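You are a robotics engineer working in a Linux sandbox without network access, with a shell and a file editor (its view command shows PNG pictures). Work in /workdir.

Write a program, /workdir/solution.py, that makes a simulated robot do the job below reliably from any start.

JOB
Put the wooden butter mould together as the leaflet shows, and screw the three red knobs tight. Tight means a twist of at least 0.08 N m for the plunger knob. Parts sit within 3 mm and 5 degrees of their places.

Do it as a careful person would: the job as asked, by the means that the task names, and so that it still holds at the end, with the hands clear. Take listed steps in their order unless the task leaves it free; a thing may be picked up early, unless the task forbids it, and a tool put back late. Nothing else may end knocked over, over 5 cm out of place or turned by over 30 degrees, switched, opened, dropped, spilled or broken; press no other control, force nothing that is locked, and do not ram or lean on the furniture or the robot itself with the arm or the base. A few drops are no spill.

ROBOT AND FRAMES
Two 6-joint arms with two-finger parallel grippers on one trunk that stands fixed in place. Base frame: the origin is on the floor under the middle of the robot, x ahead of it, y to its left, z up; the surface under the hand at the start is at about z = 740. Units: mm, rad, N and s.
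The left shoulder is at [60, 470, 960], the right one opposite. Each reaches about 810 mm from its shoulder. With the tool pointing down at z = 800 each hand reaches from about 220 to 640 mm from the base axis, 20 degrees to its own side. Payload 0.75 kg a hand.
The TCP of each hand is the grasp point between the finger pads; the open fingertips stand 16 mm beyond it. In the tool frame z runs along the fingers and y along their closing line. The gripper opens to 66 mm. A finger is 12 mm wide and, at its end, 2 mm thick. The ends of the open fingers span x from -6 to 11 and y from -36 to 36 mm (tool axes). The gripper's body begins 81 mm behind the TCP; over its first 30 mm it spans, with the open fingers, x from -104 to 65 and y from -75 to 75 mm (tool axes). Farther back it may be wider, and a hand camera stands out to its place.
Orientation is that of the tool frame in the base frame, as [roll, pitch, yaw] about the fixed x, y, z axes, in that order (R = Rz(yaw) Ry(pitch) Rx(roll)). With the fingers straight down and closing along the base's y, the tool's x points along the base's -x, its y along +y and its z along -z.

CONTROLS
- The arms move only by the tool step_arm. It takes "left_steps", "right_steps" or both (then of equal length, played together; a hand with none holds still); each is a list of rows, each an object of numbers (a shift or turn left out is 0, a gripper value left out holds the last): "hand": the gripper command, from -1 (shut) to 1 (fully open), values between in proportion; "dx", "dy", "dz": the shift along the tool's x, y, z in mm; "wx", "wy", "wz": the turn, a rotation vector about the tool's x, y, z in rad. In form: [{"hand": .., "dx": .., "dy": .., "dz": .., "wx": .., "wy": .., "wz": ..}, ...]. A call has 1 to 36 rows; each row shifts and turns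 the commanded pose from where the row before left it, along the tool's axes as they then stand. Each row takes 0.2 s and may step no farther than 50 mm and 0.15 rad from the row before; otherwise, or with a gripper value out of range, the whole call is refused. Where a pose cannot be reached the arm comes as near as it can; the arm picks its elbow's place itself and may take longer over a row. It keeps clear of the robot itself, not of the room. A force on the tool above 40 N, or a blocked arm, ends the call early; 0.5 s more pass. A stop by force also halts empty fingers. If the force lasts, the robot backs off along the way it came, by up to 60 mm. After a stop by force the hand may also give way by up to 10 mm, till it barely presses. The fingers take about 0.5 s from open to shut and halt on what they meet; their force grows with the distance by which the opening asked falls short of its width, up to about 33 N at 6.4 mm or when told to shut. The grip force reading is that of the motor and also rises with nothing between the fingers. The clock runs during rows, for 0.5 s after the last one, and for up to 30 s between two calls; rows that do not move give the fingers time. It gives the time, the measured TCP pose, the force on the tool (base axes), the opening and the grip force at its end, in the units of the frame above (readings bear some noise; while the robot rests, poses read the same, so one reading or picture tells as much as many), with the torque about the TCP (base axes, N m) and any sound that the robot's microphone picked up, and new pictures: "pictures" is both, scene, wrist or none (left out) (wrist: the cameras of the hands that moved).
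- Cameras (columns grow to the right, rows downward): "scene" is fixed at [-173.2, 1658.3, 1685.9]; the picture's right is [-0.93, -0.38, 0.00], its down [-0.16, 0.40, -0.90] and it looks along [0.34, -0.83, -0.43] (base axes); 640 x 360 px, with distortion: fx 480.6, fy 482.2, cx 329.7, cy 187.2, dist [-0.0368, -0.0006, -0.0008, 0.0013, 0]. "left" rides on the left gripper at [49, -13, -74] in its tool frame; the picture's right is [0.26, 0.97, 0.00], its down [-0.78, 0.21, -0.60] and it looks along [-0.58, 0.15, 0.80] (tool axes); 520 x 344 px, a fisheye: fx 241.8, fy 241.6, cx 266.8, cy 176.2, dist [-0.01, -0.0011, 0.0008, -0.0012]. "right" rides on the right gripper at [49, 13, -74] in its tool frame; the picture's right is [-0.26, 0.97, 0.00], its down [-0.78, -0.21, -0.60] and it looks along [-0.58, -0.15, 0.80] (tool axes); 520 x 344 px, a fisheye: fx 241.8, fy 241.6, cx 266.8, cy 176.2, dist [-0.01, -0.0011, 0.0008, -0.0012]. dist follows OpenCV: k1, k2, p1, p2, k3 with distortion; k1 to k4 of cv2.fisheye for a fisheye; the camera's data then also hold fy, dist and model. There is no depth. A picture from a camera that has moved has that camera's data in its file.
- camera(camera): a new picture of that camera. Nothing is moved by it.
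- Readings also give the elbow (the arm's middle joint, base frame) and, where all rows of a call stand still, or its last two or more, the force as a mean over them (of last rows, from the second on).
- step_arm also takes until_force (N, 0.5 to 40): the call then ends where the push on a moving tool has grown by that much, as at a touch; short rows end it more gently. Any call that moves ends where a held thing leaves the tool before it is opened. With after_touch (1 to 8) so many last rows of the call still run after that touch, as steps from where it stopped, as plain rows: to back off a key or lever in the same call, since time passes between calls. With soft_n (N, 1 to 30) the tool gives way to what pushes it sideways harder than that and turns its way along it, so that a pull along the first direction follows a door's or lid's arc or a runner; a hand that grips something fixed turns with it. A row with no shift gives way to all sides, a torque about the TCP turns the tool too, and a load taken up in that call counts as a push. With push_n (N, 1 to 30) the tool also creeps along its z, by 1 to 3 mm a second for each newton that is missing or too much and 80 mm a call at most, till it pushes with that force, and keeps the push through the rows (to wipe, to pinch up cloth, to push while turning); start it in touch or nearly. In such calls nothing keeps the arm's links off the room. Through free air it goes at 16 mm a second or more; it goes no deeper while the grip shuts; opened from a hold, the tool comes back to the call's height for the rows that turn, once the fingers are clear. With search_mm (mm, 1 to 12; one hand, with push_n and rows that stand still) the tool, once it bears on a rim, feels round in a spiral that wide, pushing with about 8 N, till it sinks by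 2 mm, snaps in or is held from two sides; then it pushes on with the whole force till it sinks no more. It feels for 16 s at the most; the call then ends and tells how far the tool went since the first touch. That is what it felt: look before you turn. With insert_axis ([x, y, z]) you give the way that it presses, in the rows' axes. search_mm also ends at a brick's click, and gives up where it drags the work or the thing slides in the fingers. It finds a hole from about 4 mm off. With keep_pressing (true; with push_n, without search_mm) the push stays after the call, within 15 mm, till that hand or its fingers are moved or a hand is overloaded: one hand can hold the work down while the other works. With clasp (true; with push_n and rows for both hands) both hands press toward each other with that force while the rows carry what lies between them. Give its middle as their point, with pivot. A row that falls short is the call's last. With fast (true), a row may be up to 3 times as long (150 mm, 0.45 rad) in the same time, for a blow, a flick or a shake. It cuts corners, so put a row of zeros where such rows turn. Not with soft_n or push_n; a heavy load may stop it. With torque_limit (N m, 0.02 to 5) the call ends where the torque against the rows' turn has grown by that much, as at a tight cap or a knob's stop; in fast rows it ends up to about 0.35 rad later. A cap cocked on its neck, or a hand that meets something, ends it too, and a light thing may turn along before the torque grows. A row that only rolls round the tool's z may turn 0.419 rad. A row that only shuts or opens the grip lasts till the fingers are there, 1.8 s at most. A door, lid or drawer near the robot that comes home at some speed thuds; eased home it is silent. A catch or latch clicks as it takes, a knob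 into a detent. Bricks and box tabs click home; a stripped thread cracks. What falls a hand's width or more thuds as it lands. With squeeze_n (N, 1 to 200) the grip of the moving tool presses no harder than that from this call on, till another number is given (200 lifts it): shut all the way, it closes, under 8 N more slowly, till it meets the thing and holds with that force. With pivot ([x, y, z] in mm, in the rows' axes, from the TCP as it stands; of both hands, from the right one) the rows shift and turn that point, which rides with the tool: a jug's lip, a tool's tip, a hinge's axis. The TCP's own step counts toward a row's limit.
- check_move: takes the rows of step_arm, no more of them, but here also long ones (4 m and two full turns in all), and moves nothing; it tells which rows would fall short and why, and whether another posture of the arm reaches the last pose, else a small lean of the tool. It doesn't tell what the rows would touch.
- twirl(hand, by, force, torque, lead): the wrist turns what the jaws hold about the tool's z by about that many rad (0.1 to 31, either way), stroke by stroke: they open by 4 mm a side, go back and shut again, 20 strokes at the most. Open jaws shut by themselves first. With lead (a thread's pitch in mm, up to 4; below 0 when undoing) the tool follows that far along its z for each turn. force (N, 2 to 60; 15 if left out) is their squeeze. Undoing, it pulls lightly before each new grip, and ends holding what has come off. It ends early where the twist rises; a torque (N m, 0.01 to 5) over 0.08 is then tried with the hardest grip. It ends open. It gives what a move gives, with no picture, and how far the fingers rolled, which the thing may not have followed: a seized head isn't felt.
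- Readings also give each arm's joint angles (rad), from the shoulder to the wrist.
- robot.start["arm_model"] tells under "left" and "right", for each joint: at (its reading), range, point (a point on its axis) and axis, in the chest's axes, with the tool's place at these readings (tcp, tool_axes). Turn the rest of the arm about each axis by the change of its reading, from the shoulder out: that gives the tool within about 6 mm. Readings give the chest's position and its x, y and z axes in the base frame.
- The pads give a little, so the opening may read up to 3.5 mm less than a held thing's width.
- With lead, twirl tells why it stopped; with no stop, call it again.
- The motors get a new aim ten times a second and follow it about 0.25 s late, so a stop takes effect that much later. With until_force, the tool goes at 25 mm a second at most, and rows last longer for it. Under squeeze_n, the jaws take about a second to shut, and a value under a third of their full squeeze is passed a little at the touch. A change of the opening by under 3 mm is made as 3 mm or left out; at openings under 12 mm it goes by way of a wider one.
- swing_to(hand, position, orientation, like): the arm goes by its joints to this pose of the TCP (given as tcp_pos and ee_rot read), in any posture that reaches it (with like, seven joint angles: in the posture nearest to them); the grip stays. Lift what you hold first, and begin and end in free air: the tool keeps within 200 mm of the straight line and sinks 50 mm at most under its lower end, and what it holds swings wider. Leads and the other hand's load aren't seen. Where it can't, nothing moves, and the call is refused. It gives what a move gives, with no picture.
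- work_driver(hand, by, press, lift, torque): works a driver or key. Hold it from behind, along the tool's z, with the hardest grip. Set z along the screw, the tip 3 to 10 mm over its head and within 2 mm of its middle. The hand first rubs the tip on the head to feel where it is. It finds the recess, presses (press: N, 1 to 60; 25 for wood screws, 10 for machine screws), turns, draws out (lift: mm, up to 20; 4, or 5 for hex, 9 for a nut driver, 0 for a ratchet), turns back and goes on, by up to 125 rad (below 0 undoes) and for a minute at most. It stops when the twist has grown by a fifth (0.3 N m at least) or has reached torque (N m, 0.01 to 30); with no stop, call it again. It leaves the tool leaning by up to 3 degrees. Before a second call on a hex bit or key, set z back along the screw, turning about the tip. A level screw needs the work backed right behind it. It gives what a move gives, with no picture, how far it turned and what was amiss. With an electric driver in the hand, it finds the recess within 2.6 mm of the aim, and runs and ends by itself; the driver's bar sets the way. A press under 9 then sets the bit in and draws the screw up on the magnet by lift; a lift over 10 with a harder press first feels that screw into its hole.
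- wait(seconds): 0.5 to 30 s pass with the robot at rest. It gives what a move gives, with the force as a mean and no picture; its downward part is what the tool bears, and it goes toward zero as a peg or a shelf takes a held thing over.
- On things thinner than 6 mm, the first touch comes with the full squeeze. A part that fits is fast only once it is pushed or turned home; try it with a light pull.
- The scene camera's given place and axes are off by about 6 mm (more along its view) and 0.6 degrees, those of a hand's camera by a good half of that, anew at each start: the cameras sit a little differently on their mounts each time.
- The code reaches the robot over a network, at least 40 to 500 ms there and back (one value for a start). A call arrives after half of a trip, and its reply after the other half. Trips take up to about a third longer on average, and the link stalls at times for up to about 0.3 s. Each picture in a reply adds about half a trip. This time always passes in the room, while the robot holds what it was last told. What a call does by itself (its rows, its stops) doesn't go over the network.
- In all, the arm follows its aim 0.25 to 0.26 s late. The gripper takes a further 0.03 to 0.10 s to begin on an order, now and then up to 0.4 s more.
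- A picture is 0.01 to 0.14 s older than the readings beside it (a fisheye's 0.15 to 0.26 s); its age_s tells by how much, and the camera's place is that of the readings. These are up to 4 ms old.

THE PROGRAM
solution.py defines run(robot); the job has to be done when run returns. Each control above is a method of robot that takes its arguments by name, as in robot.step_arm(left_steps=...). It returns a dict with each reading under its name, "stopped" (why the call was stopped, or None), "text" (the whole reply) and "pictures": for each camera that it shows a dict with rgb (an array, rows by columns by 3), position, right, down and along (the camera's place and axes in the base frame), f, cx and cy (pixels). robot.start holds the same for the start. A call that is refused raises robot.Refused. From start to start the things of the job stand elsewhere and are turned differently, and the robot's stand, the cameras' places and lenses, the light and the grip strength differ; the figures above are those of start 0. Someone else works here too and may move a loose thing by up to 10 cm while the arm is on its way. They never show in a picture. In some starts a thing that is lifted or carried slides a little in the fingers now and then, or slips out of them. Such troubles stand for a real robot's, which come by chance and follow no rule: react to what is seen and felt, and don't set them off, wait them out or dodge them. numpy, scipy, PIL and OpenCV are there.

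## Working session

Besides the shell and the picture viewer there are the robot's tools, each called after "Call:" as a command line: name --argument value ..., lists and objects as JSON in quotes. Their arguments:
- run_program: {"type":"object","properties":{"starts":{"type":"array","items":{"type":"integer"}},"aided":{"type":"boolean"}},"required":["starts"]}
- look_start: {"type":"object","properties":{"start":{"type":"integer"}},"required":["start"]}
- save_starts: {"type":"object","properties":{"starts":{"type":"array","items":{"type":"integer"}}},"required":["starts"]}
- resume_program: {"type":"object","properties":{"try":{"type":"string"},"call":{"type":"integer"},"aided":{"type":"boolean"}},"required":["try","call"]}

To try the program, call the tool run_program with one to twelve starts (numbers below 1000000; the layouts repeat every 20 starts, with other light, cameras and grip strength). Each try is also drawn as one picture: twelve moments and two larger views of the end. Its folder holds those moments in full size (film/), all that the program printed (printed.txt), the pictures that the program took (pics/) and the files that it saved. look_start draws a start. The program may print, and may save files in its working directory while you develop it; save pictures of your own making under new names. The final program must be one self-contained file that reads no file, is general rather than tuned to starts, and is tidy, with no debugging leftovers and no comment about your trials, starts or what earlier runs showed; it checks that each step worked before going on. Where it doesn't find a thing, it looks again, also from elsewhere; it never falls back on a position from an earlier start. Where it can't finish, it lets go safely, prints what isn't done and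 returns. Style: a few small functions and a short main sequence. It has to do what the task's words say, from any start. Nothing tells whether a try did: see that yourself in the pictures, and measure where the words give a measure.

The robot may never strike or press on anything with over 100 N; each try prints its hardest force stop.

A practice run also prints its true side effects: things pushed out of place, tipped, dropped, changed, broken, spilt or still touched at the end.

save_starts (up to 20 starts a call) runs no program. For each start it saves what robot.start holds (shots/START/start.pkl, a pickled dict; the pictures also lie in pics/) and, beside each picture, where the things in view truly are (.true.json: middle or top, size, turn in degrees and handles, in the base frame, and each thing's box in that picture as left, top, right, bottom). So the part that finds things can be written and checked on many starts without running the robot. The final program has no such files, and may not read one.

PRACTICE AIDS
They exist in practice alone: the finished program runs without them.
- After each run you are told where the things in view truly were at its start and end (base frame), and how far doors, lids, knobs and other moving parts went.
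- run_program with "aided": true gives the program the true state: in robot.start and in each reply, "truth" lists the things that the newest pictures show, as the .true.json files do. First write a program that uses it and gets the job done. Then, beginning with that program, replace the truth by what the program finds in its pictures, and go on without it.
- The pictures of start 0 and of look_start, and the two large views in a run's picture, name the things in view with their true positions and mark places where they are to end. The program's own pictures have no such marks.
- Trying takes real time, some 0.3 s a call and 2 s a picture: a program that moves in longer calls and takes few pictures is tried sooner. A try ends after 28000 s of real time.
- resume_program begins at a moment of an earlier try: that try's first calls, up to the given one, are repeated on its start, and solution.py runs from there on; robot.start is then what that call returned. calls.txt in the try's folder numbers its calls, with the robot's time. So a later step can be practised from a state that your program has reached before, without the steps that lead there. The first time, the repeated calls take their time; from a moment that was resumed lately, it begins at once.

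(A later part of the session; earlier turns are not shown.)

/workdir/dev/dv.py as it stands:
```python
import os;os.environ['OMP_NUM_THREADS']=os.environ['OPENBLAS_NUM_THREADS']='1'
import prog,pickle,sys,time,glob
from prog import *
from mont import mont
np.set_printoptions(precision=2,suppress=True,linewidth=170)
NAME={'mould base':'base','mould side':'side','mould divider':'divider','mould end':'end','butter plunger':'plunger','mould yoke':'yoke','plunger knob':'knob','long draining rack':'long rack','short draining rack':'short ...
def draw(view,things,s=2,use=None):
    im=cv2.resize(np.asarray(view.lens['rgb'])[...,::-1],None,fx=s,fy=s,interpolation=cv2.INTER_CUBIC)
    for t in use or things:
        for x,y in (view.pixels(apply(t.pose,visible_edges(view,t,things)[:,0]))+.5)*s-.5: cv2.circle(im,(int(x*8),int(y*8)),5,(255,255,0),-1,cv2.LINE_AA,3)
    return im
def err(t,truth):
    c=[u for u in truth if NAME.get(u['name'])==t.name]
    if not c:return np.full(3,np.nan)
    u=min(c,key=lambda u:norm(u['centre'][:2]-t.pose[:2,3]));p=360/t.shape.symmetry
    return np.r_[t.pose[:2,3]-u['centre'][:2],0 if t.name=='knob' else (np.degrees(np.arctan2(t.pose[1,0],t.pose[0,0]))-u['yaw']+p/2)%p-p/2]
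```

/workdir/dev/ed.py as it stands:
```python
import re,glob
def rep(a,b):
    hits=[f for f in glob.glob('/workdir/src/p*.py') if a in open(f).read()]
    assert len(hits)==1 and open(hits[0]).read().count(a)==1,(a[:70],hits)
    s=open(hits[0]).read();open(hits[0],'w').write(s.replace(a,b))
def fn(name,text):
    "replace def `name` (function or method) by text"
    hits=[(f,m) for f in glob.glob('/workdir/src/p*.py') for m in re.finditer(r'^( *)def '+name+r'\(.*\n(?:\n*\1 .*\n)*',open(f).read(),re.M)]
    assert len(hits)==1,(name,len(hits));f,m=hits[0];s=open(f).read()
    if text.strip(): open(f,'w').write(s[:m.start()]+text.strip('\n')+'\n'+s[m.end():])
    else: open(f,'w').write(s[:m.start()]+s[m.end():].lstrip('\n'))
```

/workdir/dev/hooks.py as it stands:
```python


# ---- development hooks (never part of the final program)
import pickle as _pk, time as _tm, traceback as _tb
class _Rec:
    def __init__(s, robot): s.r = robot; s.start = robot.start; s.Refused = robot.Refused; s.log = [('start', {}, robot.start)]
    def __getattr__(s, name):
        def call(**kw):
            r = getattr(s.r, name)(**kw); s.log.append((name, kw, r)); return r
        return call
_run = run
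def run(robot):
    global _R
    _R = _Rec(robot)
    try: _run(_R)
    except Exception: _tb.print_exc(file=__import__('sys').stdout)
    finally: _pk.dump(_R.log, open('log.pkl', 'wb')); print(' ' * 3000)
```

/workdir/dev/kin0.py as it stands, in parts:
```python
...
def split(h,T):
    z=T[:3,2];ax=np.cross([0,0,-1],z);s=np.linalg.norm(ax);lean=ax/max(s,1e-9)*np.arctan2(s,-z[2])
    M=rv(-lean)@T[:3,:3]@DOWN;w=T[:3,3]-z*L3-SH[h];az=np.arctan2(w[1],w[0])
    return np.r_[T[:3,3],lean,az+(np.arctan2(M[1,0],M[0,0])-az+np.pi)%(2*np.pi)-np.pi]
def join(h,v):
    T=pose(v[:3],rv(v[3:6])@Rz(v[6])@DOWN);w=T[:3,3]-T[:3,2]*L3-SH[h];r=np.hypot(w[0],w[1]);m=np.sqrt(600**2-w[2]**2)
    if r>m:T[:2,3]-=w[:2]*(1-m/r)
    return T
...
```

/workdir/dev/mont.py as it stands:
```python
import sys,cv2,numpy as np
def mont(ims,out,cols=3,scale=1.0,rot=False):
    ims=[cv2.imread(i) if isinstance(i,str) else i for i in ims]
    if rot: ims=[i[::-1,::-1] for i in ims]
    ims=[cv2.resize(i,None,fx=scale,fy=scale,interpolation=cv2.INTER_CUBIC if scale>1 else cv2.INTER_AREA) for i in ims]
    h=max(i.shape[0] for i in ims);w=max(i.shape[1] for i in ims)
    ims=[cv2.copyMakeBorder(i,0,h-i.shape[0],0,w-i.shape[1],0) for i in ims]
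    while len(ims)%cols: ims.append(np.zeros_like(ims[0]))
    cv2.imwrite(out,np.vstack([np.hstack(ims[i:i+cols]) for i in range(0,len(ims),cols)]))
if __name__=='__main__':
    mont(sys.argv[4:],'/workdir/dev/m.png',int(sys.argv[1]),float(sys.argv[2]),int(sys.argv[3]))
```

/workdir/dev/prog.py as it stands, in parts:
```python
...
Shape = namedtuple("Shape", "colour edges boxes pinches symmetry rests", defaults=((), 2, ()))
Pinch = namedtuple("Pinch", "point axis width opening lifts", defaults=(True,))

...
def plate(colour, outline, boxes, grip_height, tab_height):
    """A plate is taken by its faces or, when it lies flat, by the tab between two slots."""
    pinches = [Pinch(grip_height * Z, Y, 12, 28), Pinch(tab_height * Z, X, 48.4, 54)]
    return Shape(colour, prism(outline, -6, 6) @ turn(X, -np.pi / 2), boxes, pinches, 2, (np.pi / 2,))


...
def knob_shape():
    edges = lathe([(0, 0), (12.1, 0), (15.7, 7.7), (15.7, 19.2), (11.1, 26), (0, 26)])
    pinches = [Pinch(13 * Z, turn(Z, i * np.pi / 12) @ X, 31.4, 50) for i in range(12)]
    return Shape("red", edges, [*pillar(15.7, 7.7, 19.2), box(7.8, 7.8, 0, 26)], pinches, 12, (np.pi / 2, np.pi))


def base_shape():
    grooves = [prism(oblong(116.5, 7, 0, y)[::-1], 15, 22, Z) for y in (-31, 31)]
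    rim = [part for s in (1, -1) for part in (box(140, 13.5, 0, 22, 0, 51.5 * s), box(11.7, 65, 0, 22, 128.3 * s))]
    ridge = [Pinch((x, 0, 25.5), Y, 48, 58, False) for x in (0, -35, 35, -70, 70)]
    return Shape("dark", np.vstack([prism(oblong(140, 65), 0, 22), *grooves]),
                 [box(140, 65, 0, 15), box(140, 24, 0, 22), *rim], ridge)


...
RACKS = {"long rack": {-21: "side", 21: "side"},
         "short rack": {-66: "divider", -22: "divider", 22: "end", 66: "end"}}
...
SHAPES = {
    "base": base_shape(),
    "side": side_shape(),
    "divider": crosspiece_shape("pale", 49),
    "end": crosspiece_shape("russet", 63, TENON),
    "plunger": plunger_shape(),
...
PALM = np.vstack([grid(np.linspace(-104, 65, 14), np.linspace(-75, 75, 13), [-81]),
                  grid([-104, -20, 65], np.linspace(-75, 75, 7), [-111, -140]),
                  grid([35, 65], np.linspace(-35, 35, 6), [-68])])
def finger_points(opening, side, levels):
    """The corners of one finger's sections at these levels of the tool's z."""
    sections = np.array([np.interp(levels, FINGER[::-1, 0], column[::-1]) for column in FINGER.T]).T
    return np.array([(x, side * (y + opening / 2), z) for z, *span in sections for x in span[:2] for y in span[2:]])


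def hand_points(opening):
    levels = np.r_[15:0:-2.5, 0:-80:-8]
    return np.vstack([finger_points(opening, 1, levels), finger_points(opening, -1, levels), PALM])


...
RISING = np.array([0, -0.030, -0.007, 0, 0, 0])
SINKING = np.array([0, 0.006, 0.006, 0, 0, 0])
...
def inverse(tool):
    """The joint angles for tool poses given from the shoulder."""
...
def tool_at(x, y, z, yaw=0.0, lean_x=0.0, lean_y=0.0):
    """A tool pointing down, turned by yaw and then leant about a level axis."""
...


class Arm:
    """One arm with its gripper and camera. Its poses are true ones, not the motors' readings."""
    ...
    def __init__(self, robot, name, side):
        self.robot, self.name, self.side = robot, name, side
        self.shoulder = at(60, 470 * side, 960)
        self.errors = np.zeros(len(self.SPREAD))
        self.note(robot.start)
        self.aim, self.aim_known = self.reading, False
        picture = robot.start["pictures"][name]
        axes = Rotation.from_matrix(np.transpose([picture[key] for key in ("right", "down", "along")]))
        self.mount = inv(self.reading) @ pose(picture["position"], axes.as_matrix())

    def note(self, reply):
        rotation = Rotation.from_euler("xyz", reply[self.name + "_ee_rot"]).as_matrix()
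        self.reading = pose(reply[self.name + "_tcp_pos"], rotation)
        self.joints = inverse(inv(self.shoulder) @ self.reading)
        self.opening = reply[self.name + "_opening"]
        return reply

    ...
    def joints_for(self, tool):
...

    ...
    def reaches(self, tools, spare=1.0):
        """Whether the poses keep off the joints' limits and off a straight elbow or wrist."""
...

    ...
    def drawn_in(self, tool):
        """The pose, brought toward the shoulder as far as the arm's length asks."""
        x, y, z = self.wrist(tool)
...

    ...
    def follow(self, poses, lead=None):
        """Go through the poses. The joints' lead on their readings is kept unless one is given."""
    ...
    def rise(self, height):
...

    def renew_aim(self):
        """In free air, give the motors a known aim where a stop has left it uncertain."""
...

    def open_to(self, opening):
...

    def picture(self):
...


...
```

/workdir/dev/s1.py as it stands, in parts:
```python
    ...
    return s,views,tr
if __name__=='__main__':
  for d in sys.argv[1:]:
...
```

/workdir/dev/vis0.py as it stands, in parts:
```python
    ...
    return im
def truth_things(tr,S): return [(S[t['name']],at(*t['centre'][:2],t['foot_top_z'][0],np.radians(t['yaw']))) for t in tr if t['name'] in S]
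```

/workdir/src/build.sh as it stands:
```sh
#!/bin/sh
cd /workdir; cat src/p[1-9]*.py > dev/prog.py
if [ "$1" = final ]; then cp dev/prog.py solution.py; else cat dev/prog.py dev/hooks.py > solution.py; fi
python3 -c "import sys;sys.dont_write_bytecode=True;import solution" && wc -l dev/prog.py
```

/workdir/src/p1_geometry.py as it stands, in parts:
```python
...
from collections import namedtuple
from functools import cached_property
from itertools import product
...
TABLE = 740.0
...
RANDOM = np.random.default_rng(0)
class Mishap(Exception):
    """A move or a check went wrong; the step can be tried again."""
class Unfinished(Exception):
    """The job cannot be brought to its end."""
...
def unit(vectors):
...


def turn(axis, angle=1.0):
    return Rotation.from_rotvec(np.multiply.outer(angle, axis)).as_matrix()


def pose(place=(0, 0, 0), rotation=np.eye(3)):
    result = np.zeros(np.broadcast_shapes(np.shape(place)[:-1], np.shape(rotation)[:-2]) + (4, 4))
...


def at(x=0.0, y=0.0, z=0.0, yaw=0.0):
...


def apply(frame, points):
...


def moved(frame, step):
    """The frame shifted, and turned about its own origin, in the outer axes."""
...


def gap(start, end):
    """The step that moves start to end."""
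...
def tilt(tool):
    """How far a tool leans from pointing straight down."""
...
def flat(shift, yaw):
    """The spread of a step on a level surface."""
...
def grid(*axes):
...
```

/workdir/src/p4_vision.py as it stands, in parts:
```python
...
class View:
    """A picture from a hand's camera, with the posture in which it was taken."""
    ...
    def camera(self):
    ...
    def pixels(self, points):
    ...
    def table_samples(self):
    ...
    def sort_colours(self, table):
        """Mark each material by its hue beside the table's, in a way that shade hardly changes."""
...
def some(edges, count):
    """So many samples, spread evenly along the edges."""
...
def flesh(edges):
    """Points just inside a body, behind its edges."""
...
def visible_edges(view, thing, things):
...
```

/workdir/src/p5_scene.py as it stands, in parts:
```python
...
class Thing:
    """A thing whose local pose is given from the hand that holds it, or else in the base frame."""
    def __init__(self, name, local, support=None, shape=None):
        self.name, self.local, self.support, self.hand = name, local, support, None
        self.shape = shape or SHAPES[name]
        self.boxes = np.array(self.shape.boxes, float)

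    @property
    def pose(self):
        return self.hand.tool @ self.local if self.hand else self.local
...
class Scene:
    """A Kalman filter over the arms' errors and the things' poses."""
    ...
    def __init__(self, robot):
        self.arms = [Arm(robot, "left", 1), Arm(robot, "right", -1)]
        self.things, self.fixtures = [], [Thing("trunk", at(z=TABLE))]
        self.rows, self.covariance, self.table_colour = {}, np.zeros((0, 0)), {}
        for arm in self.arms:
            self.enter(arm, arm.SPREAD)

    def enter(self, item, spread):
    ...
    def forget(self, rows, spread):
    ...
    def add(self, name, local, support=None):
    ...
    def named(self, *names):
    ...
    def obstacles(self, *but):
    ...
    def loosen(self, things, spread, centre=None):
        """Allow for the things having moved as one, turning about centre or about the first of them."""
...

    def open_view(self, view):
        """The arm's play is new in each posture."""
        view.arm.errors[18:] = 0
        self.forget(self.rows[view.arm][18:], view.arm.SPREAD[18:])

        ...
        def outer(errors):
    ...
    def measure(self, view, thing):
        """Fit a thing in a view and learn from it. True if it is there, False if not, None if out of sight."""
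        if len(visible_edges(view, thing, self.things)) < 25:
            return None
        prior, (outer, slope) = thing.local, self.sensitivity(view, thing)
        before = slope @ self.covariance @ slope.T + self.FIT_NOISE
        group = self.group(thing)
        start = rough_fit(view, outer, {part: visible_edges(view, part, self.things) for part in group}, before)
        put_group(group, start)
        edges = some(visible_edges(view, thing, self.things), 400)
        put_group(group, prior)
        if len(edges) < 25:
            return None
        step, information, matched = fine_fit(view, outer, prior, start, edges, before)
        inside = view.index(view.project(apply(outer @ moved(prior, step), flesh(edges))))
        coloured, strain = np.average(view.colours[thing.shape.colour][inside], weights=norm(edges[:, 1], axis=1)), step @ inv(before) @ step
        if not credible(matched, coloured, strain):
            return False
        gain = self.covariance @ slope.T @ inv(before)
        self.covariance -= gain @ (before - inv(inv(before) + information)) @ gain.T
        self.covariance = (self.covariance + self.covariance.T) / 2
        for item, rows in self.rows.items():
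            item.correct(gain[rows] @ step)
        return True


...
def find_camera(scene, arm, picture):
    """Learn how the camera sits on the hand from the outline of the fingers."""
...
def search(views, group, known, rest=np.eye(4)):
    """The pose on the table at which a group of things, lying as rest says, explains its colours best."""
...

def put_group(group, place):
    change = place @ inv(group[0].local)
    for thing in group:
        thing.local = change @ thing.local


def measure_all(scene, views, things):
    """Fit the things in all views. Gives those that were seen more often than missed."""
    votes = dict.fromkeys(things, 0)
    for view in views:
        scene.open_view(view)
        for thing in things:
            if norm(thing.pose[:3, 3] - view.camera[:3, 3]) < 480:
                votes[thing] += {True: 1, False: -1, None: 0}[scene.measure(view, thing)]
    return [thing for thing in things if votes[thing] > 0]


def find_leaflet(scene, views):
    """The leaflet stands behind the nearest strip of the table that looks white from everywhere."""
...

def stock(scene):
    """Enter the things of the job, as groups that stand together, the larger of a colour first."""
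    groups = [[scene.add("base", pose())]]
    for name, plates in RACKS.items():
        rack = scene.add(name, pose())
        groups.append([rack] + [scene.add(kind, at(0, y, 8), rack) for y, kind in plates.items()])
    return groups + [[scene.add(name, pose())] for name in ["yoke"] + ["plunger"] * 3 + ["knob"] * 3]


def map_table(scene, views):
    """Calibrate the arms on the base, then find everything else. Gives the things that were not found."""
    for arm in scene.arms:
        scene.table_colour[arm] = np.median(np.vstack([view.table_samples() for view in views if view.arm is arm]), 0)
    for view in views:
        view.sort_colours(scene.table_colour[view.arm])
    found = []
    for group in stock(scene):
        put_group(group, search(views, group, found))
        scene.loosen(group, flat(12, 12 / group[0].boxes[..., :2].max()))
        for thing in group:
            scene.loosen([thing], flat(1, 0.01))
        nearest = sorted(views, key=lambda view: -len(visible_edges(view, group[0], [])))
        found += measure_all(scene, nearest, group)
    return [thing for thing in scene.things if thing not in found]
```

```bash
cd /workdir/src; PYTHONPATH=../dev python3 - <<'E'
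from ed import *
fn('turn','''
def turn(axis, angle=1.0):
    vectors = np.multiply.outer(angle, axis)
    return Rotation.from_rotvec(vectors.reshape(-1, 3)).as_matrix().reshape(*vectors.shape, 3)
''')
rep('''"point axis width opening lifts", defaults=(True,))''','''"point axis width opening lifts tool_x", defaults=(True, 3))''')
rep("Pinch(13 * Z, turn(Z, i * np.pi / 12) @ X, 31.4, 50)","Pinch(11.5 * Z, turn(Z, i * np.pi / 12) @ X, 31.4, 48, tool_x=0)")
rep("(x, 0, 25.5)","(x, 0, 24)")
rep('''        self.shape = shape or SHAPES[name]
        self.boxes = np.array(self.shape.boxes, float)
''','''        self.shape = shape or SHAPES[name]
        self.boxes = np.array(self.shape.boxes, float).reshape(-1, 2, 3)
        self.extent = self.boxes[:, 1].max(0, initial=0)
        self.pinch, self.lost = None, False
''')
fn('put_group','''
def put_group(group, place):
    change = place @ inv(group[0].local)
    for thing in group:
        thing.local = change @ thing.local
''')
fn('measure_all','''
def confirm(scene, views, group, place, spread):
    """Try a group at a place by fitting it in the views. What was learnt is undone if they do not bear it out."""
    memory = scene.remember()
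    put_group(group, place)
    scene.loosen(group, spread)
    views = [view for view in views if norm(place[:3, 3] - view.camera[:3, 3]) < 480]
    answers = []
    for view in sorted(views, key=lambda view: -len(visible_edges(view, group[0], scene.obstacles(*group)))):
        scene.open_view(view)
        answers += [scene.measure(view, thing) for thing in group]
    if answers.count(True) >= 2 * answers.count(False) + 1.5:
        return True
    scene.recall(memory)
    return False
''')
rep('''    def open_view(self, view):''','''    def remember(self):
        return self.covariance.copy(), [arm.errors.copy() for arm in self.arms], [thing.local for thing in self.things]

    def recall(self, memory):
        self.covariance, errors, places = memory
        for arm, error in zip(self.arms, errors):
            arm.errors = error
        for thing, place in zip(self.things, places):
            thing.local = place

    def open_view(self, view):''')
fn('stock','''
def stock(scene):
    """Enter the things of the job, as groups that stand together, the larger of a colour first."""
    scene.add("base", pose())
    for name, plates in RACKS.items():
        rack = scene.add(name, pose())
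        for y, kind in plates.items():
            scene.loosen([scene.add(kind, at(0, y, 8), rack)], flat(1, 0.01))
    for name in ["yoke"] + ["plunger"] * 3 + ["knob"] * 3:
        scene.add(name, pose())
    return [scene.group(thing) for thing in scene.things if not thing.support]
''')
fn('map_table','''
def resting_poses(thing):
    """The ways in which a thing can lie on a level surface."""
    for angle in (0, *thing.shape.rests):
        tipped = pose(rotation=turn(X, angle))
        yield at(z=-apply(tipped, thing.shape.edges[:, 0])[:, 2].min()) @ tipped


def identify(scene, views, group, rests=(np.eye(4),)):
    """Find a group in the views, lying in one of these ways. Tells whether it was found."""
    known = [thing for thing in scene.things if thing not in group and not thing.lost]
    for rest in rests:
        if confirm(scene, views, group, search(views, group, known, rest), flat(12, 12 / group[0].extent[0])):
            for thing in group:
                thing.lost = False
            return True
    return False


def map_table(scene, views):
    """Find all things in the first views. Fitting them also calibrates the arms."""
    for arm in scene.arms:
        scene.table_colour[arm] = np.median(np.vstack([view.table_samples() for view in views if view.arm is arm]), 0)
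    for view in views:
        view.sort_colours(scene.table_colour[view.arm])
    for group in stock(scene):
        identify(scene, views, group)
    find_leaflet(scene, views)
''')
rep("self.pinch, self.lost = None, False","self.pinch, self.lost = None, True")
E
cat > p6_plan.py <<'E'
# ---------------------------------------------------------------------------------------------
# Planning

Move = namedtuple("Move", "arm thing grip pinch goal")
HOVER = 42.0


def clearance(points, things):
    """The least distance from the points to the things."""
    points, least = points.reshape(-1, 3), 100.0
    for thing in things:
        local = apply(inv(thing.pose), points)
        local = local[(abs(local) < thing.extent + least).all(1), None]
        least = np.maximum(thing.boxes[:, 0] - local, local - thing.boxes[:, 1]).max(2).min(initial=least)
    return least


def room(thing, places, other):
    """The gap on the table between a thing at each of the places and another thing."""
    corners = apply(other.pose, grid(*np.transpose([other.extent * (-1, -1, 0), other.extent])))
    hull = corners[cv2.convexHull(np.float32(corners[:, :2]), returnPoints=False).ravel()]
    outline = np.vstack([np.linspace(a, b, int(norm(b - a) / 20) + 2) for a, b in zip(hull, np.roll(hull, 1, 0))])
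    return (abs(apply(inv(places), outline)[..., :2]) - thing.extent[:2]).max(-1).min(-1)


def span(arm, places):
    """The level distance from the arm's shoulder."""
    return norm(places[..., :2, 3] - arm.shoulder[:2, 3], axis=-1)


def grasps(thing, lifts):
    """All tool poses that would pinch the thing where it lies, with their pinches."""
    for pinch, sign in product(thing.shape.pinches, (1, -1)):
        across = sign * thing.pose[:3, :3] @ pinch.axis
        along = unit(np.cross(Z, across))
        if pinch.lifts == lifts and abs(across[2]) < 0.85:
            frame = pose(apply(thing.pose, pinch.point)[0], np.c_[along, across, np.cross(along, across)])
            tools = frame @ pose(rotation=turn(Y, np.arange(-12, 13) * np.pi / 36)) @ at(-pinch.tool_x, 0, -8)
            tips = np.vstack([finger_points(pinch.opening, side, [15]) for side in (1, -1)])
            for tool in at(z=np.maximum(0, TABLE + 2.5 - apply(tools, tips)[..., 2].min(1))) @ tools:
                yield tool, pinch


def can_take(scene, arm, thing, tool, pinch, margin):
    above = tool @ at(z=-HOVER)
    if tilt(tool) > 1.06 or not arm.reaches(np.array([tool, above, at(z=25) @ tool])).all():
        return False
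    points = np.vstack([apply(tool, hand_points(pinch.opening)), apply(above, hand_points(66))])
    return (apply(tool, PALM)[:, 2].min() > TABLE + 8 and clearance(points, [thing]) > 1
            and clearance(points, scene.obstacles(thing)) > margin)


def best_move(scene, thing, holds, goals, costs, lean):
    """The cheapest way to put a thing at one of the goals with one of the holds (arm, grip, pinch), or None."""
    table = np.full((len(holds), len(goals)), np.inf)
    for row, (arm, grip, pinch) in zip(table, holds):
        start, tools = thing.pose @ grip, goals @ grip
        level = tilt(tools) < lean
        if level.any():
            effort = tilt(start) + 0.04 * abs(arm.joints_for(start)[5]) + 0.003 * abs(pinch.point[0])
            effort = effort + tilt(tools[level]) + 0.06 * abs(arm.joints_for(tools[level])[:, 5])
            row[level] = np.where(arm.reaches(tools[level]), costs[level] + effort, np.inf)
    for index in np.argsort(table, axis=None)[:min(300, np.isfinite(table).sum())]:
        (arm, grip, pinch), goal = holds[index // len(goals)], goals[index % len(goals)]
        if (arm.reaches(at(z=HOVER if goal[2, 3] < TABLE + 1 else 90) @ goal @ grip, 0.5)
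                and clearance(apply(goal @ grip, hand_points(pinch.opening)), scene.obstacles(thing)) > 2.5):
            return Move(arm, thing, grip, pinch, goal)
    return None


def plan(scene, thing, goals, costs, lean=1.06, lifts=True):
    """A move that takes a thing to one of the goals, with as much room for the fingers as can be had."""
    for margin in (9, 3):
        holds = [(arm, inv(thing.pose) @ tool, pinch) for tool, pinch in grasps(thing, lifts) for arm in scene.arms
                 if can_take(scene, arm, thing, tool, pinch, margin)]
        move = best_move(scene, thing, holds, goals, costs, lean)
        if move:
            return move
    return None


def free_spots(scene, thing, arms, avoid=()):
    """Free places for an upright thing within easy reach of one of the arms, and their costs."""
    x, y, yaw = grid(range(260, 640, 30), range(-480, 560, 30), np.arange(12) * np.pi / 6).T
    places = at(x, y, TABLE, yaw)
    places = places[np.any([abs(span(arm, places) - 440) < 120 for arm in arms], 0)]
    space = np.min([room(thing, places, other) for other in scene.obstacles(thing) + list(avoid)], 0)
    costs = norm(places[:, :2, 3] - thing.pose[:2, 3], axis=1) / 500 + np.maximum(0, 50 - space) / 50
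    best = np.argsort(costs + 100 * (space < 22))[:min(400, (space >= 22).sum())]
    return places[best], costs[best]


def slide_paths(thing, steps):
    """The poses that a thing passes when it is slid by each of the steps (x, y, yaw)."""
    return moved(thing.pose, np.multiply.outer(np.arange(1, 9) / 8, np.insert(steps, [2, 2, 2], 0, 1)))


def in_the_way(thing, paths, other):
    """Which slides bring a thing nearer to another than is safe, or than it is now."""
    return room(thing, paths, other).min(0) < min(14, room(thing, thing.pose, other) - 2)


def base_awkwardness(scene, places):
    """How far the right hand is from reaching all studs from straight above, and the left from the grooves."""
    left, right = scene.arms
    studs = np.maximum(span(right, places @ at(62)), span(right, places @ at(-62)))
    return np.maximum(0, studs - 560) + 0.5 * np.maximum(0, span(left, places) - 575)


def plan_base_slide(scene):
    """A slide that brings the base within good reach, and the loose things that stand in its way."""
    base = scene.named("base")[0]
    steps = grid(range(260, 420, 12), range(-120, 80, 12), np.arange(-2, 3) * 0.2) - np.r_[base.pose[:2, 3], 0]
    paths = slide_paths(base, steps)
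    blocks = {other: in_the_way(base, paths, other) for other in scene.obstacles(base) if not other.support}
    costs = base_awkwardness(scene, paths[-1]) / 12 + norm(steps * (1, 1, 250), axis=1) / 200
    costs += sum(blocked * {"knob": 1, "plunger": 1, "yoke": 3}.get(other.name, np.inf if blocked.all() else 1e3)
                 for other, blocked in blocks.items())
    move = plan(scene, base, paths[-1][costs < 1e3], costs[costs < 1e3], lifts=False)
    if not move:
        raise Unfinished("there is no way to slide the base within reach")
    chosen = abs(paths[-1] - move.goal).sum((1, 2)).argmin()
    return move, [other for other, blocked in blocks.items() if blocked[chosen]], paths[:, chosen]


def plan_slide_nearer(scene, thing):
    """A slide that brings a thing toward a shoulder, for when it cannot be lifted where it lies."""
    def distance(places):
        return np.maximum(550, np.min([span(arm, places) for arm in scene.arms], 0))

    steps = grid(range(-195, 31, 15), range(-195, 196, 15), np.arange(-2, 3) * 0.2)
    paths = slide_paths(thing, steps)
    useful = (distance(paths[-1]) <= distance(thing.pose)) & (norm(steps, axis=1) > 25)
    steps, paths = steps[useful], paths[:, useful]
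    free = ~np.any([in_the_way(thing, paths, other) for other in scene.obstacles(thing) if not other.support], 0)
    costs = distance(paths[-1]) / 40 + norm(steps * (1, 1, 250), axis=1) / 200
    return plan(scene, thing, paths[-1][free], costs[free], lifts=False)


E
git mv 2>/dev/null; rm p6_job.py
cat > p7_act.py <<'E'
# ---------------------------------------------------------------------------------------------
# Moving and looking

# The left hand's stops on its tour of the table, as arguments of tool_at; the right hand mirrors them.
TOUR = [(290, 60, 980, 0, 0, 0), (450, 60, 930, -0.2, -0.15, -0.15), (300, 170, 940, 1.0, 0, 0),
        (330, 330, 950, -1.6, -0.2, 0), (550, 250, 930, -2.1, 0, 0), (560, 400, 940, -0.1, 0, -0.2),
        (520, 560, 980, -1.2, 0.2, 0), (290, 440, 970, -0.1, 0, 0.15)]
PARK = (380, 520, 1020, 0, 0, 0)


def own_side(arm, stance):
    return tool_at(*np.multiply(stance, (1, arm.side, 1, arm.side, arm.side, 1)))


def crossing(scene, arm, goal):
    """The lowest way from above the hand to above the goal that clears all that may stand on the table."""
    def lifted(tool):
        return at(z=max(0, level - apply(tool, points)[:, 2].min())) @ tool

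    load = [apply(thing.local, some(thing.shape.edges, 150)[:, 0]) for thing in scene.things if thing.hand is arm]
    points = np.vstack([hand_points(arm.opening), *load])
    upright = [arm.drawn_in(tool_at(*arm.stance(tool)[:4])) for tool in (arm.tool, goal)]
    for level, between in product(TABLE + np.arange(100, 260, 20), ([], upright)):
        corners = [lifted(tool) for tool in (arm.tool, *between, goal)]
        way = arm.path(corners)
        if arm.reaches(way, 0).all() and clearance(apply(way, points), scene.obstacles()) > 10:
            return corners[0][2, 3] - arm.tool[2, 3], way
    raise Mishap(f"the {arm.name} hand has no free way")


def travel(scene, arm, goal):
    """Up, across and down to the goal, once the other hand is out of the way."""
    for other in scene.arms:
        if other is not arm and other is scene.working:
            travel(scene, other, own_side(other, PARK))
    scene.working = arm
    height, way = crossing(scene, arm, goal)
    if height > 1:
        arm.rise(height)
    arm.renew_aim()
    arm.follow(way, RISING)
    if way[-1][2, 3] > goal[2, 3] + 1:
        arm.follow(arm.path([way[-1], goal], 20), SINKING)


def tour(scene):
    views = []
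    for arm in scene.arms:
        for stance in TOUR:
            travel(scene, arm, own_side(arm, stance))
            views.append(View(arm, arm.picture()))
    return views


def look(scene, arm):
    """Take a picture, and note which things have plainly left their places."""
    view = View(arm, arm.picture()).sort_colours(scene.table_colour[arm])
    scene.open_view(view)
    for thing in scene.things:
        if not thing.hand and norm(thing.pose[:3, 3] - view.camera[:3, 3]) < 420:
            inside = view.index(view.pixels(apply(thing.pose, flesh(visible_edges(view, thing, scene.things)))))
            thing.lost |= len(inside[0]) > 40 and view.colours[thing.shape.colour][inside].mean() < 0.2
    return view


def viewpoint(scene, place, bearing):
    """An arm and a tool pose that show the place between the open fingers, from this bearing off the arm's line."""
    for distance, lean, arm in product((230, 300, 380), (0, 0.3, 0.6), sorted(scene.arms, key=lambda arm: span(arm, place))):
        x, y = place[:2, 3] - arm.shoulder[:2, 3]
        tool = (at(*place[:2, 3], TABLE + 25, np.arctan2(y, x) + bearing) @ tool_at(0, 0, 0, lean_y=-lean)
                @ at(*-apply(arm.mount, distance * unit(np.array([0, -0.25, 1])))[0]))
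        if tool[2, 3] > TABLE + 120 and arm.reaches(tool) and clearance(apply(tool, hand_points(66)), scene.obstacles()) > 20:
            return arm, tool
    return None


def look_around(scene, place):
    views = []
    for arm, tool in filter(None, [viewpoint(scene, place, bearing + RANDOM.uniform(-0.15, 0.15)) for bearing in (-0.7, 0, 0.7)]):
        arm.open_to(66)
        travel(scene, arm, tool)
        views.append(look(scene, arm))
    return views


def locate(scene, thing):
    """Find a thing again: with what bore it or on its own, around its last place or on the whole table."""
    place, views = thing.pose, []
    for attempt in range(4):
        views += look_around(scene, place)
        if thing.support and confirm(scene, views[-3:], [thing], thing.pose, np.r_[3, 3, 3, 0.04, 0.04, 0.04]):
            thing.lost = False
            return
        if thing.support and thing.support.name in RACKS and identify(scene, views, scene.group(thing.support)):
            return
        if identify(scene, views, scene.group(thing), resting_poses(thing)):
            thing.support = None
            return
        if attempt % 2 == 0:
            views = [view.sort_colours(scene.table_colour[view.arm]) for view in tour(scene)]
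        place = search(views, scene.group(thing), [other for other in scene.things if not other.lost])
    raise Unfinished(f"the {thing.name} cannot be found")


def find_lost(scene):
    for thing in scene.things:
        if thing.lost:
            locate(scene, thing)


def check_standing(scene, view, thing):
    """Measure a thing anew, along with all that stands with it. Tells whether the thing was seen."""
    group = scene.group(thing.support or thing)
    for spread in (2, 7):
        scene.loosen(group, flat(spread, spread / max(60, group[0].extent[0])))
        for part in group[1:]:
            scene.loosen([part], flat(0.3 * spread, 0.004 * spread))
        answers = {part: scene.measure(view, part) for part in group}
        if answers[thing]:
            return True
    return False


def check_held(scene, view, thing):
    """Measure how a thing sits in the fingers, where it may have slid or turned."""
    for scale in (1, 4):
        scene.loosen([thing], np.array([1.5, 0.3, 1.5, 0.008, 0.04, 0.012]) * scale, 8 * Z)
        if scene.measure(view, thing):
            return
    raise Mishap(f"the {thing.name} is not seen in the fingers")


# ---------------------------------------------------------------------------------------------
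# Handling

def take(scene, move):
    """Look at the thing from just above, then pinch it."""
    arm, thing, grip, pinch, _ = move
    arm.open_to(66)
    travel(scene, arm, thing.pose @ grip @ at(z=-HOVER))
    if not check_standing(scene, look(scene, arm), thing):
        thing.lost = True
        raise Mishap(f"the {thing.name} is not where it was")
    arm.open_to(pinch.opening)
    for back in (24, 12, 5, 0):
        arm.follow(arm.path([arm.tool, thing.pose @ grip @ at(z=-back)], 10))
    meant, found = inv(grip), inv(arm.tool) @ thing.pose
    arm.open_to(0)
    if not -4.5 < arm.opening - pinch.width < 2.5:
        thing.lost = True
        raise Mishap(f"the fingers missed the {thing.name}")
    thing.local = moved(pose(), gap(pose(), found @ grip) * (1, 0, 1, 0, 1, 0)) @ meant
    thing.hand, thing.pinch, thing.support = arm, pinch, None
    scene.forget(scene.rows[thing], np.zeros(6))
    scene.loosen([thing], np.array([0.5, 0.5, 0.5, 0.015, 0.015, 0.025]), 8 * Z)


def release(scene, thing):
    """Open the fingers a little and lift them clear."""
    arm = thing.hand
    thing.local, thing.hand = thing.pose, None
    scene.forget(scene.rows[thing], [1, 1, 1, 0.02, 0.02, 0.02])
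    arm.open_to(thing.pinch.opening)
    arm.rise(HOVER + 10)
    arm.open_to(66)


def settle(scene, thing, height):
    """Take a thing to stand level at this height."""
    x, y, _ = thing.pose[:3, 3]
    thing.local = at(x, y, height, np.arctan2(thing.pose[1, 0], thing.pose[0, 0]))
    scene.forget(scene.rows[thing], flat(0.7, 0.01))


def lower(thing, goal, press):
    """Lower a held thing in line with its goal until it bears on something. Gives how high above the goal it is."""
    arm, pressed = thing.hand, 0.0
    while pressed < press and (height := thing.pose[2, 3] - goal[2, 3]) > -12:
        drop = 5.0 if norm(gap(thing.pose, goal)[:2]) < 0.9 and pressed < 1.5 and height > 4 else 2.0
        arm.follow([at(z=height - drop) @ goal @ inv(thing.local)])
        pressed = max(0, pressed + drop - 0.3 - (height - thing.pose[2, 3] + goal[2, 3]))
    return thing.pose[2, 3] - goal[2, 3]


def wiggle(thing, size):
    """Keep pressing and stir the thing a little, so that it finds its way in."""
    angles = np.arange(1, 21) * np.pi / 5
    swell = size * np.sin(angles / 4)
    steps = np.c_[np.cos(angles), np.sin(angles), np.zeros((20, 3)), np.sin(1.5 * angles) / max(50, 2 * thing.extent[0])]
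    thing.hand.follow(moved(thing.pose, swell[:, None] * steps) @ inv(thing.local))


def set_down(scene, thing, place):
    arm = thing.hand
    travel(scene, arm, at(z=20) @ place @ inv(thing.local))
    check_held(scene, look(scene, arm), thing)
    lower(thing, place, 2.5)
    leave_on_table(scene, thing)


def leave_on_table(scene, thing):
    arm = thing.hand
    release(scene, thing)
    settle(scene, thing, TABLE)
    thing.lost = tilt(arm.tool) < 0.3 and not check_standing(scene, look(scene, arm), thing)


def slide(scene, move):
    """Pinch a thing and draw it over the table."""
    arm, thing = move.arm, move.thing
    take(scene, move)
    while (left := gap(thing.pose, move.goal)) is not None and norm(left[:2]) > 4:
        arm.follow(arm.path([arm.tool, moved(thing.pose, left * np.where(flat(1, 1), min(1, 20 / norm(left[:2])), 1)) @ inv(thing.local)], 8))
        if norm(gap(thing.pose, move.goal)[:2]) > norm(left[:2]) - 1:
            break
    leave_on_table(scene, thing)


E
cat > p8_job.py <<'E'
# ---------------------------------------------------------------------------------------------
# The job

# Where each part goes on the base, how high above its seat it first meets others, and which parts guide it there.
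Seat = namedtuple("Seat", "kind place entry guides_x guides_y")
CROSSPIECES = ("divider", "end")
LEAFLET = ([Seat("side", at(0, y, 15), 7, (), ()) for y in (-31, 31)]
           + [Seat("divider", at(x, 0, 22, np.pi / 2), 49, ["side"], ["side"]) for x in (-31, 31)]
           + [Seat("end", at(x, 0, 22, np.pi / 2), 49, ["side"], ["side"]) for x in (-93, 93)]
           + [Seat("plunger", at(x, 0, 22), 81 if x else 49, CROSSPIECES, ["side"]) for x in (-62, 62, 0)]
           + [Seat("yoke", at(0, 0, 85), 26, ["end"], ["end"])]
           + [Seat("knob", at(x, 0, 101), 10, ["plunger"], ["plunger"]) for x in (-62, 62, 0)])


def seat_poses(scene, seat):
    """The poses, alike by symmetry, that a part must take between its neighbours as they really stand."""
    base = scene.named("base")[0]
    shift = np.zeros(3)
    for axis, kinds in enumerate((seat.guides_x, seat.guides_y)):
        guides = sorted([thing for thing in scene.named(*kinds) if thing.support is base],
                        key=lambda thing: norm(thing.seat.place[:2, 3] - seat.place[:2, 3]))[:1 if seat.kind == "knob" else 2]
        for guide in guides:
            shift[axis] += (inv(base.pose) @ guide.pose - guide.seat.place)[axis, 3] / len(guides)
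    turns = SHAPES[seat.kind].symmetry
    return base.pose @ at(*shift) @ seat.place @ at(yaw=np.arange(turns) * 2 * np.pi / turns)


def nearest(poses, target):
    return poses[norm(gap(target, poses)[:, 3:], axis=1).argmin()]


def sits(scene, thing, seat):
    miss = gap(nearest(seat_poses(scene, seat), thing.pose), thing.pose)
    return norm(miss[:3]) < 2.6 and norm(miss[3:5 if seat.kind == "knob" else 6]) < 0.065


def check_mould(scene, view):
    base = scene.named("base")[0]
    if not check_standing(scene, view, base):
        base.lost = True
        raise Mishap("the mould is not where it was")


def bring_over(scene, move, seat):
    """Hold the part just above where it enters, and measure it and the mould in one picture. Gives its goal."""
    arm, thing = move.arm, move.thing
    travel(scene, arm, at(z=seat.entry + 14) @ nearest(seat_poses(scene, seat), move.goal) @ inv(thing.local))
    view = look(scene, arm)
    check_held(scene, view, thing)
    check_mould(scene, view)
    return nearest(seat_poses(scene, seat), thing.pose)


def insert(scene, move, seat):
    thing = move.thing
    for _ in range(3):
        goal = bring_over(scene, move, seat)
        for size in (2, 3, 4, 0):
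            if lower(thing, goal, 4) < 1.8:
                return release(scene, thing)
            if size:
                wiggle(thing, size)
    raise Mishap(f"the {thing.name} does not go in")


def screw_on(scene, move, seat):
    arm, knob = move.arm, move.thing
    goal = bring_over(scene, move, seat)
    print("knob stops at", lower(knob, goal, 3))
    for _ in range(3):
        reply = arm.note(arm.robot.twirl(hand=arm.name, by=20, torque=0.12, lead=2))
        print(reply["text"], gap(goal, knob.pose))
    arm.aim, arm.aim_known = arm.reading, False
    release(scene, knob)


def advance(scene, seat):
    """Do the next thing toward filling a seat. Tells whether it is filled."""
    base, goals = scene.named("base")[0], seat_poses(scene, seat)
    lean = 0.05 if seat.kind == "knob" else 0.45
    parts = sorted([thing for thing in scene.named(seat.kind) if thing.support is not base],
                   key=lambda thing: min(span(arm, thing.pose) for arm in scene.arms))
    for thing in parts:
        if move := plan(scene, thing, goals, np.zeros(len(goals)), lean):
            take(scene, move)
            (screw_on if seat.kind == "knob" else insert)(scene, move, seat)
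            thing.support, thing.seat = base, seat
            if check_standing(scene, look(scene, move.arm), thing) and sits(scene, thing, seat):
                settle(scene, thing, TABLE + seat.place[2, 3])
                return True
            raise Unfinished(f"the {thing.name} does not sit")
    arms = [arm for arm in scene.arms if span(arm, goals[0]) < 570 + 100 * lean] or scene.arms
    for thing in parts:
        if move := plan(scene, thing, *free_spots(scene, thing, arms)):
            take(scene, move)
            set_down(scene, thing, move.goal)
            return False
    if seat.kind == "yoke" and (move := plan_slide_nearer(scene, parts[0])):
        slide(scene, move)
        return False
    raise Unfinished(f"no hand can take the {seat.kind}")


def draw_base_near(scene):
    """Do the next thing toward having the base within reach. Tells whether it is."""
    if base_awkwardness(scene, scene.named("base")[0].pose) < 10:
        return True
    move, blockers, path = plan_base_slide(scene)
    for thing in blockers:
        arms = scene.arms[1:] if thing.name == "knob" else scene.arms
        if aside := plan(scene, thing, *free_spots(scene, thing, arms, [Thing("base", place) for place in path])):
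            take(scene, aside)
            set_down(scene, thing, aside.goal)
            return False
    if blockers:
        raise Unfinished("the way for the base cannot be cleared")
    slide(scene, move)
    return False


def persist(scene, step, *arguments):
    for _ in range(10):
        find_lost(scene)
        if step(scene, *arguments):
            return
    raise Unfinished("too many tries")


def run(robot):
    scene = Scene(robot)
    for arm in scene.arms:
        find_camera(scene, arm, robot.start["pictures"][arm.name])
    map_table(scene, tour(scene))
    persist(scene, draw_base_near)
    for seat in LEAFLET:
        persist(scene, advance, seat)
    travel(scene, scene.working, own_side(scene.working, PARK))
E
PYTHONPATH=../dev python3 - <<'E'
from ed import *
rep('''        for arm in self.arms:
            self.enter(arm, arm.SPREAD)''','''        self.working = self.arms[1]
        for arm in self.arms:
            self.enter(arm, arm.SPREAD)''')
rep("def hand_points(opening):","@cache\ndef hand_points(opening):")
rep("import cached_property","import cache, cached_property")
E
./build.sh
cat > ../dev/fake.py <<'E'
"kinematic dry run of the job logic with perfect perception"
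from dv import *
import json
class Fake:
    Refused=Exception
    def __init__(s):
        s.start=pickle.load(open('/workdir/shots/0/start.pkl','rb'));s.op={'left':66,'right':66};s.rows=0;s.calls=0
        s.T={h:pose(s.start[h+'_tcp_pos'],Rotation.from_euler('xyz',s.start[h+'_ee_rot']).as_matrix()) for h in s.op}
    def reply(s):
        r={'stopped':None,'text':'','pictures':{}};s.calls+=1
        for h,T in s.T.items(): r.update({h+'_tcp_pos':T[:3,3],h+'_ee_rot':Rotation.from_matrix(T[:3,:3]).as_euler('xyz'),h+'_opening':s.op[h]})
        return r
    def step_arm(s,**k):
        for h in s.op:
            for w in k.get(h+'_steps',[]):
                v=np.array([w.get(n,0) for n in('dx','dy','dz','wx','wy','wz')],float);assert norm(v[:3])<=50 and norm(v[3:])<=.15
                s.T[h]=s.T[h]@moved(pose(),v);s.rows+=1
                q=inverse(at(-60,-470 if h=='left' else 470,-960)@s.T[h]);assert abs(q[5])<3.03 and q[4]>.12 and q[2]>.4,q
                if 'hand' in w:s.op[h]=33*(w['hand']+1) or s.width
        return s.reply()
    def swing_to(s,hand,position,orientation): s.T[hand]=pose(position,Rotation.from_euler('xyz',orientation).as_matrix());return s.reply()
    def twirl(s,**k): return s.reply()
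def layout(k):
    T={}
    src=[json.load(open(f'/workdir/shots/{k}/pics/000_{c}.true.json'))['things'] for c in('scene','left','right')]
    f=f'/workdir/dev/truth{k}.pkl'
    if os.path.exists(f):src.append(pickle.load(open(f,'rb')))
    for t in sum(src,[]):
        if t['name'] in NAME:T[NAME[t['name']],tuple(t['centre'][:2])]=at(*t['centre'][:2],round(t['foot_top_z'][0]),np.radians(t['yaw']))
    D={}
    for (n,_),P in T.items():D.setdefault(n,[]).append(P)
    if 'long rack' not in D:D['long rack']=[at(z=-8)@(D['side'][0]+D['side'][1])/2]
    return D
def go(k,tweak=None):
    R=Fake();D=layout(k);out=[]
    if tweak:tweak(D)
    def mt(scene,views):
        stock(scene)
        for t in scene.things:t.local=D[t.name].pop();t.lost=False
        y=scene.named('yoke')[0];b=scene.named('base')[0]
        L=Thing('leaflet',at(700,b.pose[1,3]+40,TABLE))
        while min(room(L,L.pose,t) for t in scene.things)<25:L.local=at(5)@L.local
        scene.fixtures.append(L)
    def tk(scene,m):
        R.width=m.pinch.width;out.append(f"{m.thing.name[:2]}{m.arm.name[0].upper()}{np.degrees(tilt(m.thing.pose@m.grip)):.0f}"+('' if m.goal[2,3]>741 else '~' if not m.pinch.lifts else '_'));_take(scene,m)
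        if m.thing.name=='base':out[-1]+='(%d,%d,%d)'%(*m.goal[:2,3],np.degrees(gap(m.thing.pose,m.goal)[5]))
    def low(t,goal,*a,**k):t.hand.follow([goal@inv(t.local)]);return 0
    prog.map_table=mt;prog.take=tk;prog.lower=low;prog.View=lambda *a:None;Arm.picture=lambda s:None;prog.find_camera=lambda *a:True
    prog.look=lambda *a:None;prog.check_standing=lambda *a:True;prog.check_held=prog.check_mould=lambda *a:None;prog.print=lambda *a:out.append('!'+str(a[0])) if 'knob stops' not in str(a[0]) and a[0] else None
    t0=time.time()
    try:prog.run(R)
    except Exception as e:
        out.append('FAIL '+repr(e))
        if not isinstance(e,(Mishap,Unfinished)):import traceback;traceback.print_exc()
    print(k,round(time.time()-t0),R.calls,R.rows,' '.join(out),flush=True)
_take=prog.take
if __name__=='__main__':
    for k in sys.argv[1:]:go(int(k))
E
cd ../dev; python3 - <<'E'
import pickle,glob
for d in glob.glob('../runs/010_start*'):
    L=pickle.load(open(d+'/log.pkl','rb'));pickle.dump(list({(t['name'],tuple(t['centre'])):t for n,k,r in L for t in r.get('truth',[])}.values()),open('truth%s.pkl'%d.split('start')[1],'wb'))
E
python3 fake.py 0 2 3 4 5 2>&1 | tail -20 & python3 fake.py 6 8 10 11 12 2>&1 | tail -20; wait
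```

```text
1305 dev/prog.py
0 2 92 527 baL0~(284,-24,11) siL0 siL0 diR0 FAIL Unfinished('no hand can take the divider')
2 3 92 544 baL0~(332,-24,0) siL0 siL5 diR0 FAIL Unfinished('no hand can take the divider')
3 3 97 552 baL0~(320,-48,22) siL10 siL0 diR0 FAIL Unfinished('no hand can take the divider')
4 2 87 499 baL0~(344,-12,0) siL5 siL0 diR0 FAIL Unfinished('no hand can take the divider')
5 2 91 507 baL0~(332,-12,11) siL0 siL0 diR0 FAIL Unfinished('no hand can take the divider')
6 3 90 512 baR0~(332,-36,0) siL10 siL0 diR0 FAIL Unfinished('no hand can take the divider')
8 4 109 595 knR0_ baL0~(308,-48,-22) siL10 siL0 diR0 FAIL Unfinished('no hand can take the divider')
10 2 90 510 baR0~(320,-36,0) siL5 siL0 diR0 FAIL Unfinished('no hand can take the divider')
11 2 87 507 baR0~(332,-36,-11) siL0 siL10 diR0 FAIL Unfinished('no hand can take the divider')
12 1 20 231 FAIL Unfinished('there is no way to slide the base within reach')
```

```bash
cd /workdir/src; wc -l p*.py | tr '\n' ' '; PYTHONPATH=../dev python3 - <<'E'
from ed import *
rep("Pinch(grip_height * Z, Y, 12, 28)","Pinch(grip_height * Z, Y, 12, 23)")
rep("points = np.vstack([apply(tool, hand_points(pinch.opening)), apply(above, hand_points(66))])","points = apply(np.array([tool, above]), hand_points(pinch.opening))")
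rep('''    arm.open_to(66)
    travel(scene, arm, thing.pose @ grip''','''    arm.open_to(pinch.opening)
    travel(scene, arm, thing.pose @ grip''')
rep('''    arm.open_to(pinch.opening)
    for back''','''    for back''')
rep("arm.rise(HOVER + 10)","arm.rise(max(HOVER, TABLE + 130 - arm.tool[2, 3]))")
E
./build.sh; cd ../dev; python3 fake.py 0 1 2 3 4 5 6 7 8 9 2>&1 | tail -20 & python3 fake.py 10 11 12 13 14 15 16 17 18 19 2>&1 | tail -20; wait
```

```text
   80 p1_geometry.py   157 p2_shapes.py   146 p3_arm.py   175 p4_vision.py   253 p5_scene.py   139 p6_plan.py   218 p7_act.py   137 p8_job.py  1305 total 1304 dev/prog.py
11 8 187 1002 baR0~(332,-36,-11) siL0 siL10 diR0 diR0 enR10 enR5 plR0 plL10 plL20 yoR15~ FAIL Unfinished('no hand can take the yoke')
12 1 20 231 FAIL Unfinished('there is no way to slide the base within reach')
13 11 302 1373 baL0~(344,24,22) baL0~(332,-12,22) siL0 siL0 diR0 diR0 enR10 enR0 plL10 plL5 plL45_ plL0 yoL25~ yoL0 knR0 knR0 knR5_ knR0
Traceback (most recent call last):
  File "/workdir/dev/fake.py", line 51, in go
    try:prog.run(R)
        ~~~~~~~~^^^
  File "/workdir/dev/prog.py", line 1300, in run
    map_table(scene, tour(scene))
    ~~~~~~~~~^^^^^^^^^^^^^^^^^^^^
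  File "/workdir/dev/fake.py", line 39, in mt
    for t in scene.things:t.local=D[t.name].pop();t.lost=False
                                  ~~~~~~~~~~~~~^^
IndexError: pop from empty list
14 0 20 231 FAIL IndexError('pop from empty list')
15 6 133 704 plR0_ knR0_ baL0~(332,-36,11) siL0 siL5 diR0 diR0 FAIL Unfinished('no hand can take the end')
16 12 297 1369 knR0_ baL0~(320,-36,11) siL0 siL0 diR0 diR0 enR10 enR0 plL0 plL20 plL25 yoL20~ yoL5 knR0 knR0 knR5_ knR0
17 14 291 1316 baL0~(284,-24,0) siL0 siL0 diR0 diR0 enR10 enR0 plL0 plL10 plL15 yoL30~ yoL0 knR0 knR5_ knR0 knR20_ knR0
18 19 334 1541 plL0_ plL0_ knR0_ baL0~(296,-12,22) siL0 siL0 diR0 diR5 enR25 enR55_ enR0 plL0 plL10 plL0 yoL15~ yoL0 knR0 knR0 knR0
19 4 113 627 knR0_ baL0~(344,-12,-11) siL0 siL0 diR0 diR10 FAIL Unfinished('no hand can take the end')
0 9 252 1011 baL0~(284,-24,11) siL0 siL0 diR0 diR0 enR10_ enR0_ enR0_ enR0_ enR0_ enR0_ enR0_ enR0_ enR0_ enR0_ FAIL Unfinished('too many tries')
1 33 376 1564 baL0~(332,-12,22) siL0 siL0 diR0 diR0 enR10 enR15 plL20 plL20 plL25 yoL20~ yoL0 knR0 knR0_ knR0_ knR0_ knR0_ knR0_ knR0_ knR0_ knR0_ knR0_ knR0_ FAIL Unfinished('too many tries')
2 11 282 1348 baL0~(332,-24,0) siL0 siL5 diR0 diR0 enR10 enR0 plL10 plR0 plL25 yoR10~ yoR0 knR0 knR0 knR25_ knR0
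3 3 139 766 baL0~(320,-48,22) siL10 siL0 diR0 diR10 enR50_ enR0 FAIL Unfinished('no hand can take the end')
4 13 303 1395 baL0~(344,-12,0) siL5 siL0 diR0 diR0 enR10 enR0 plL0 plL35_ plL10 plR50_ plR0 yoL0 knR0 knR5_ knR0 knR10_ knR0
5 3 116 626 baL0~(332,-12,11) siL0 siL0 diR0 diR0 enR10 FAIL Unfinished('no hand can take the end')
6 8 261 1179 baR0~(332,-36,0) siL10 siL0 diR0 diR0 enR10 enR5 plL0 plL10 plL15 yoR25~ yoR0 knR0 knR0 knR0
7 8 271 1236 baL0~(308,36,22) baL0~(284,-12,-11) siL0 siL0 diR0 diR0 enR10 enR0 plL0 plL10 plL25 yoL0 knR0 knR0 knR15_ knR0
8 8 282 1137 knR0_ baL0~(308,-48,-22) siL10 siL0 diR0 diR0 enR10 enR15_ enR0_ enR0_ enR0_ enR0_ enR0_ enR0_ enR0_ enR0_ enR0_ FAIL Unfinished('too many tries')
9 12 313 1396 plL0_ baL0~(260,24,0) baL0~(260,-12,0) siL0 siL0 diR0 diR0 enR10 enR5 plL0 plL15 plL20 yoL25~ yoL0 knR0 knR0 knR30_ knR0
```

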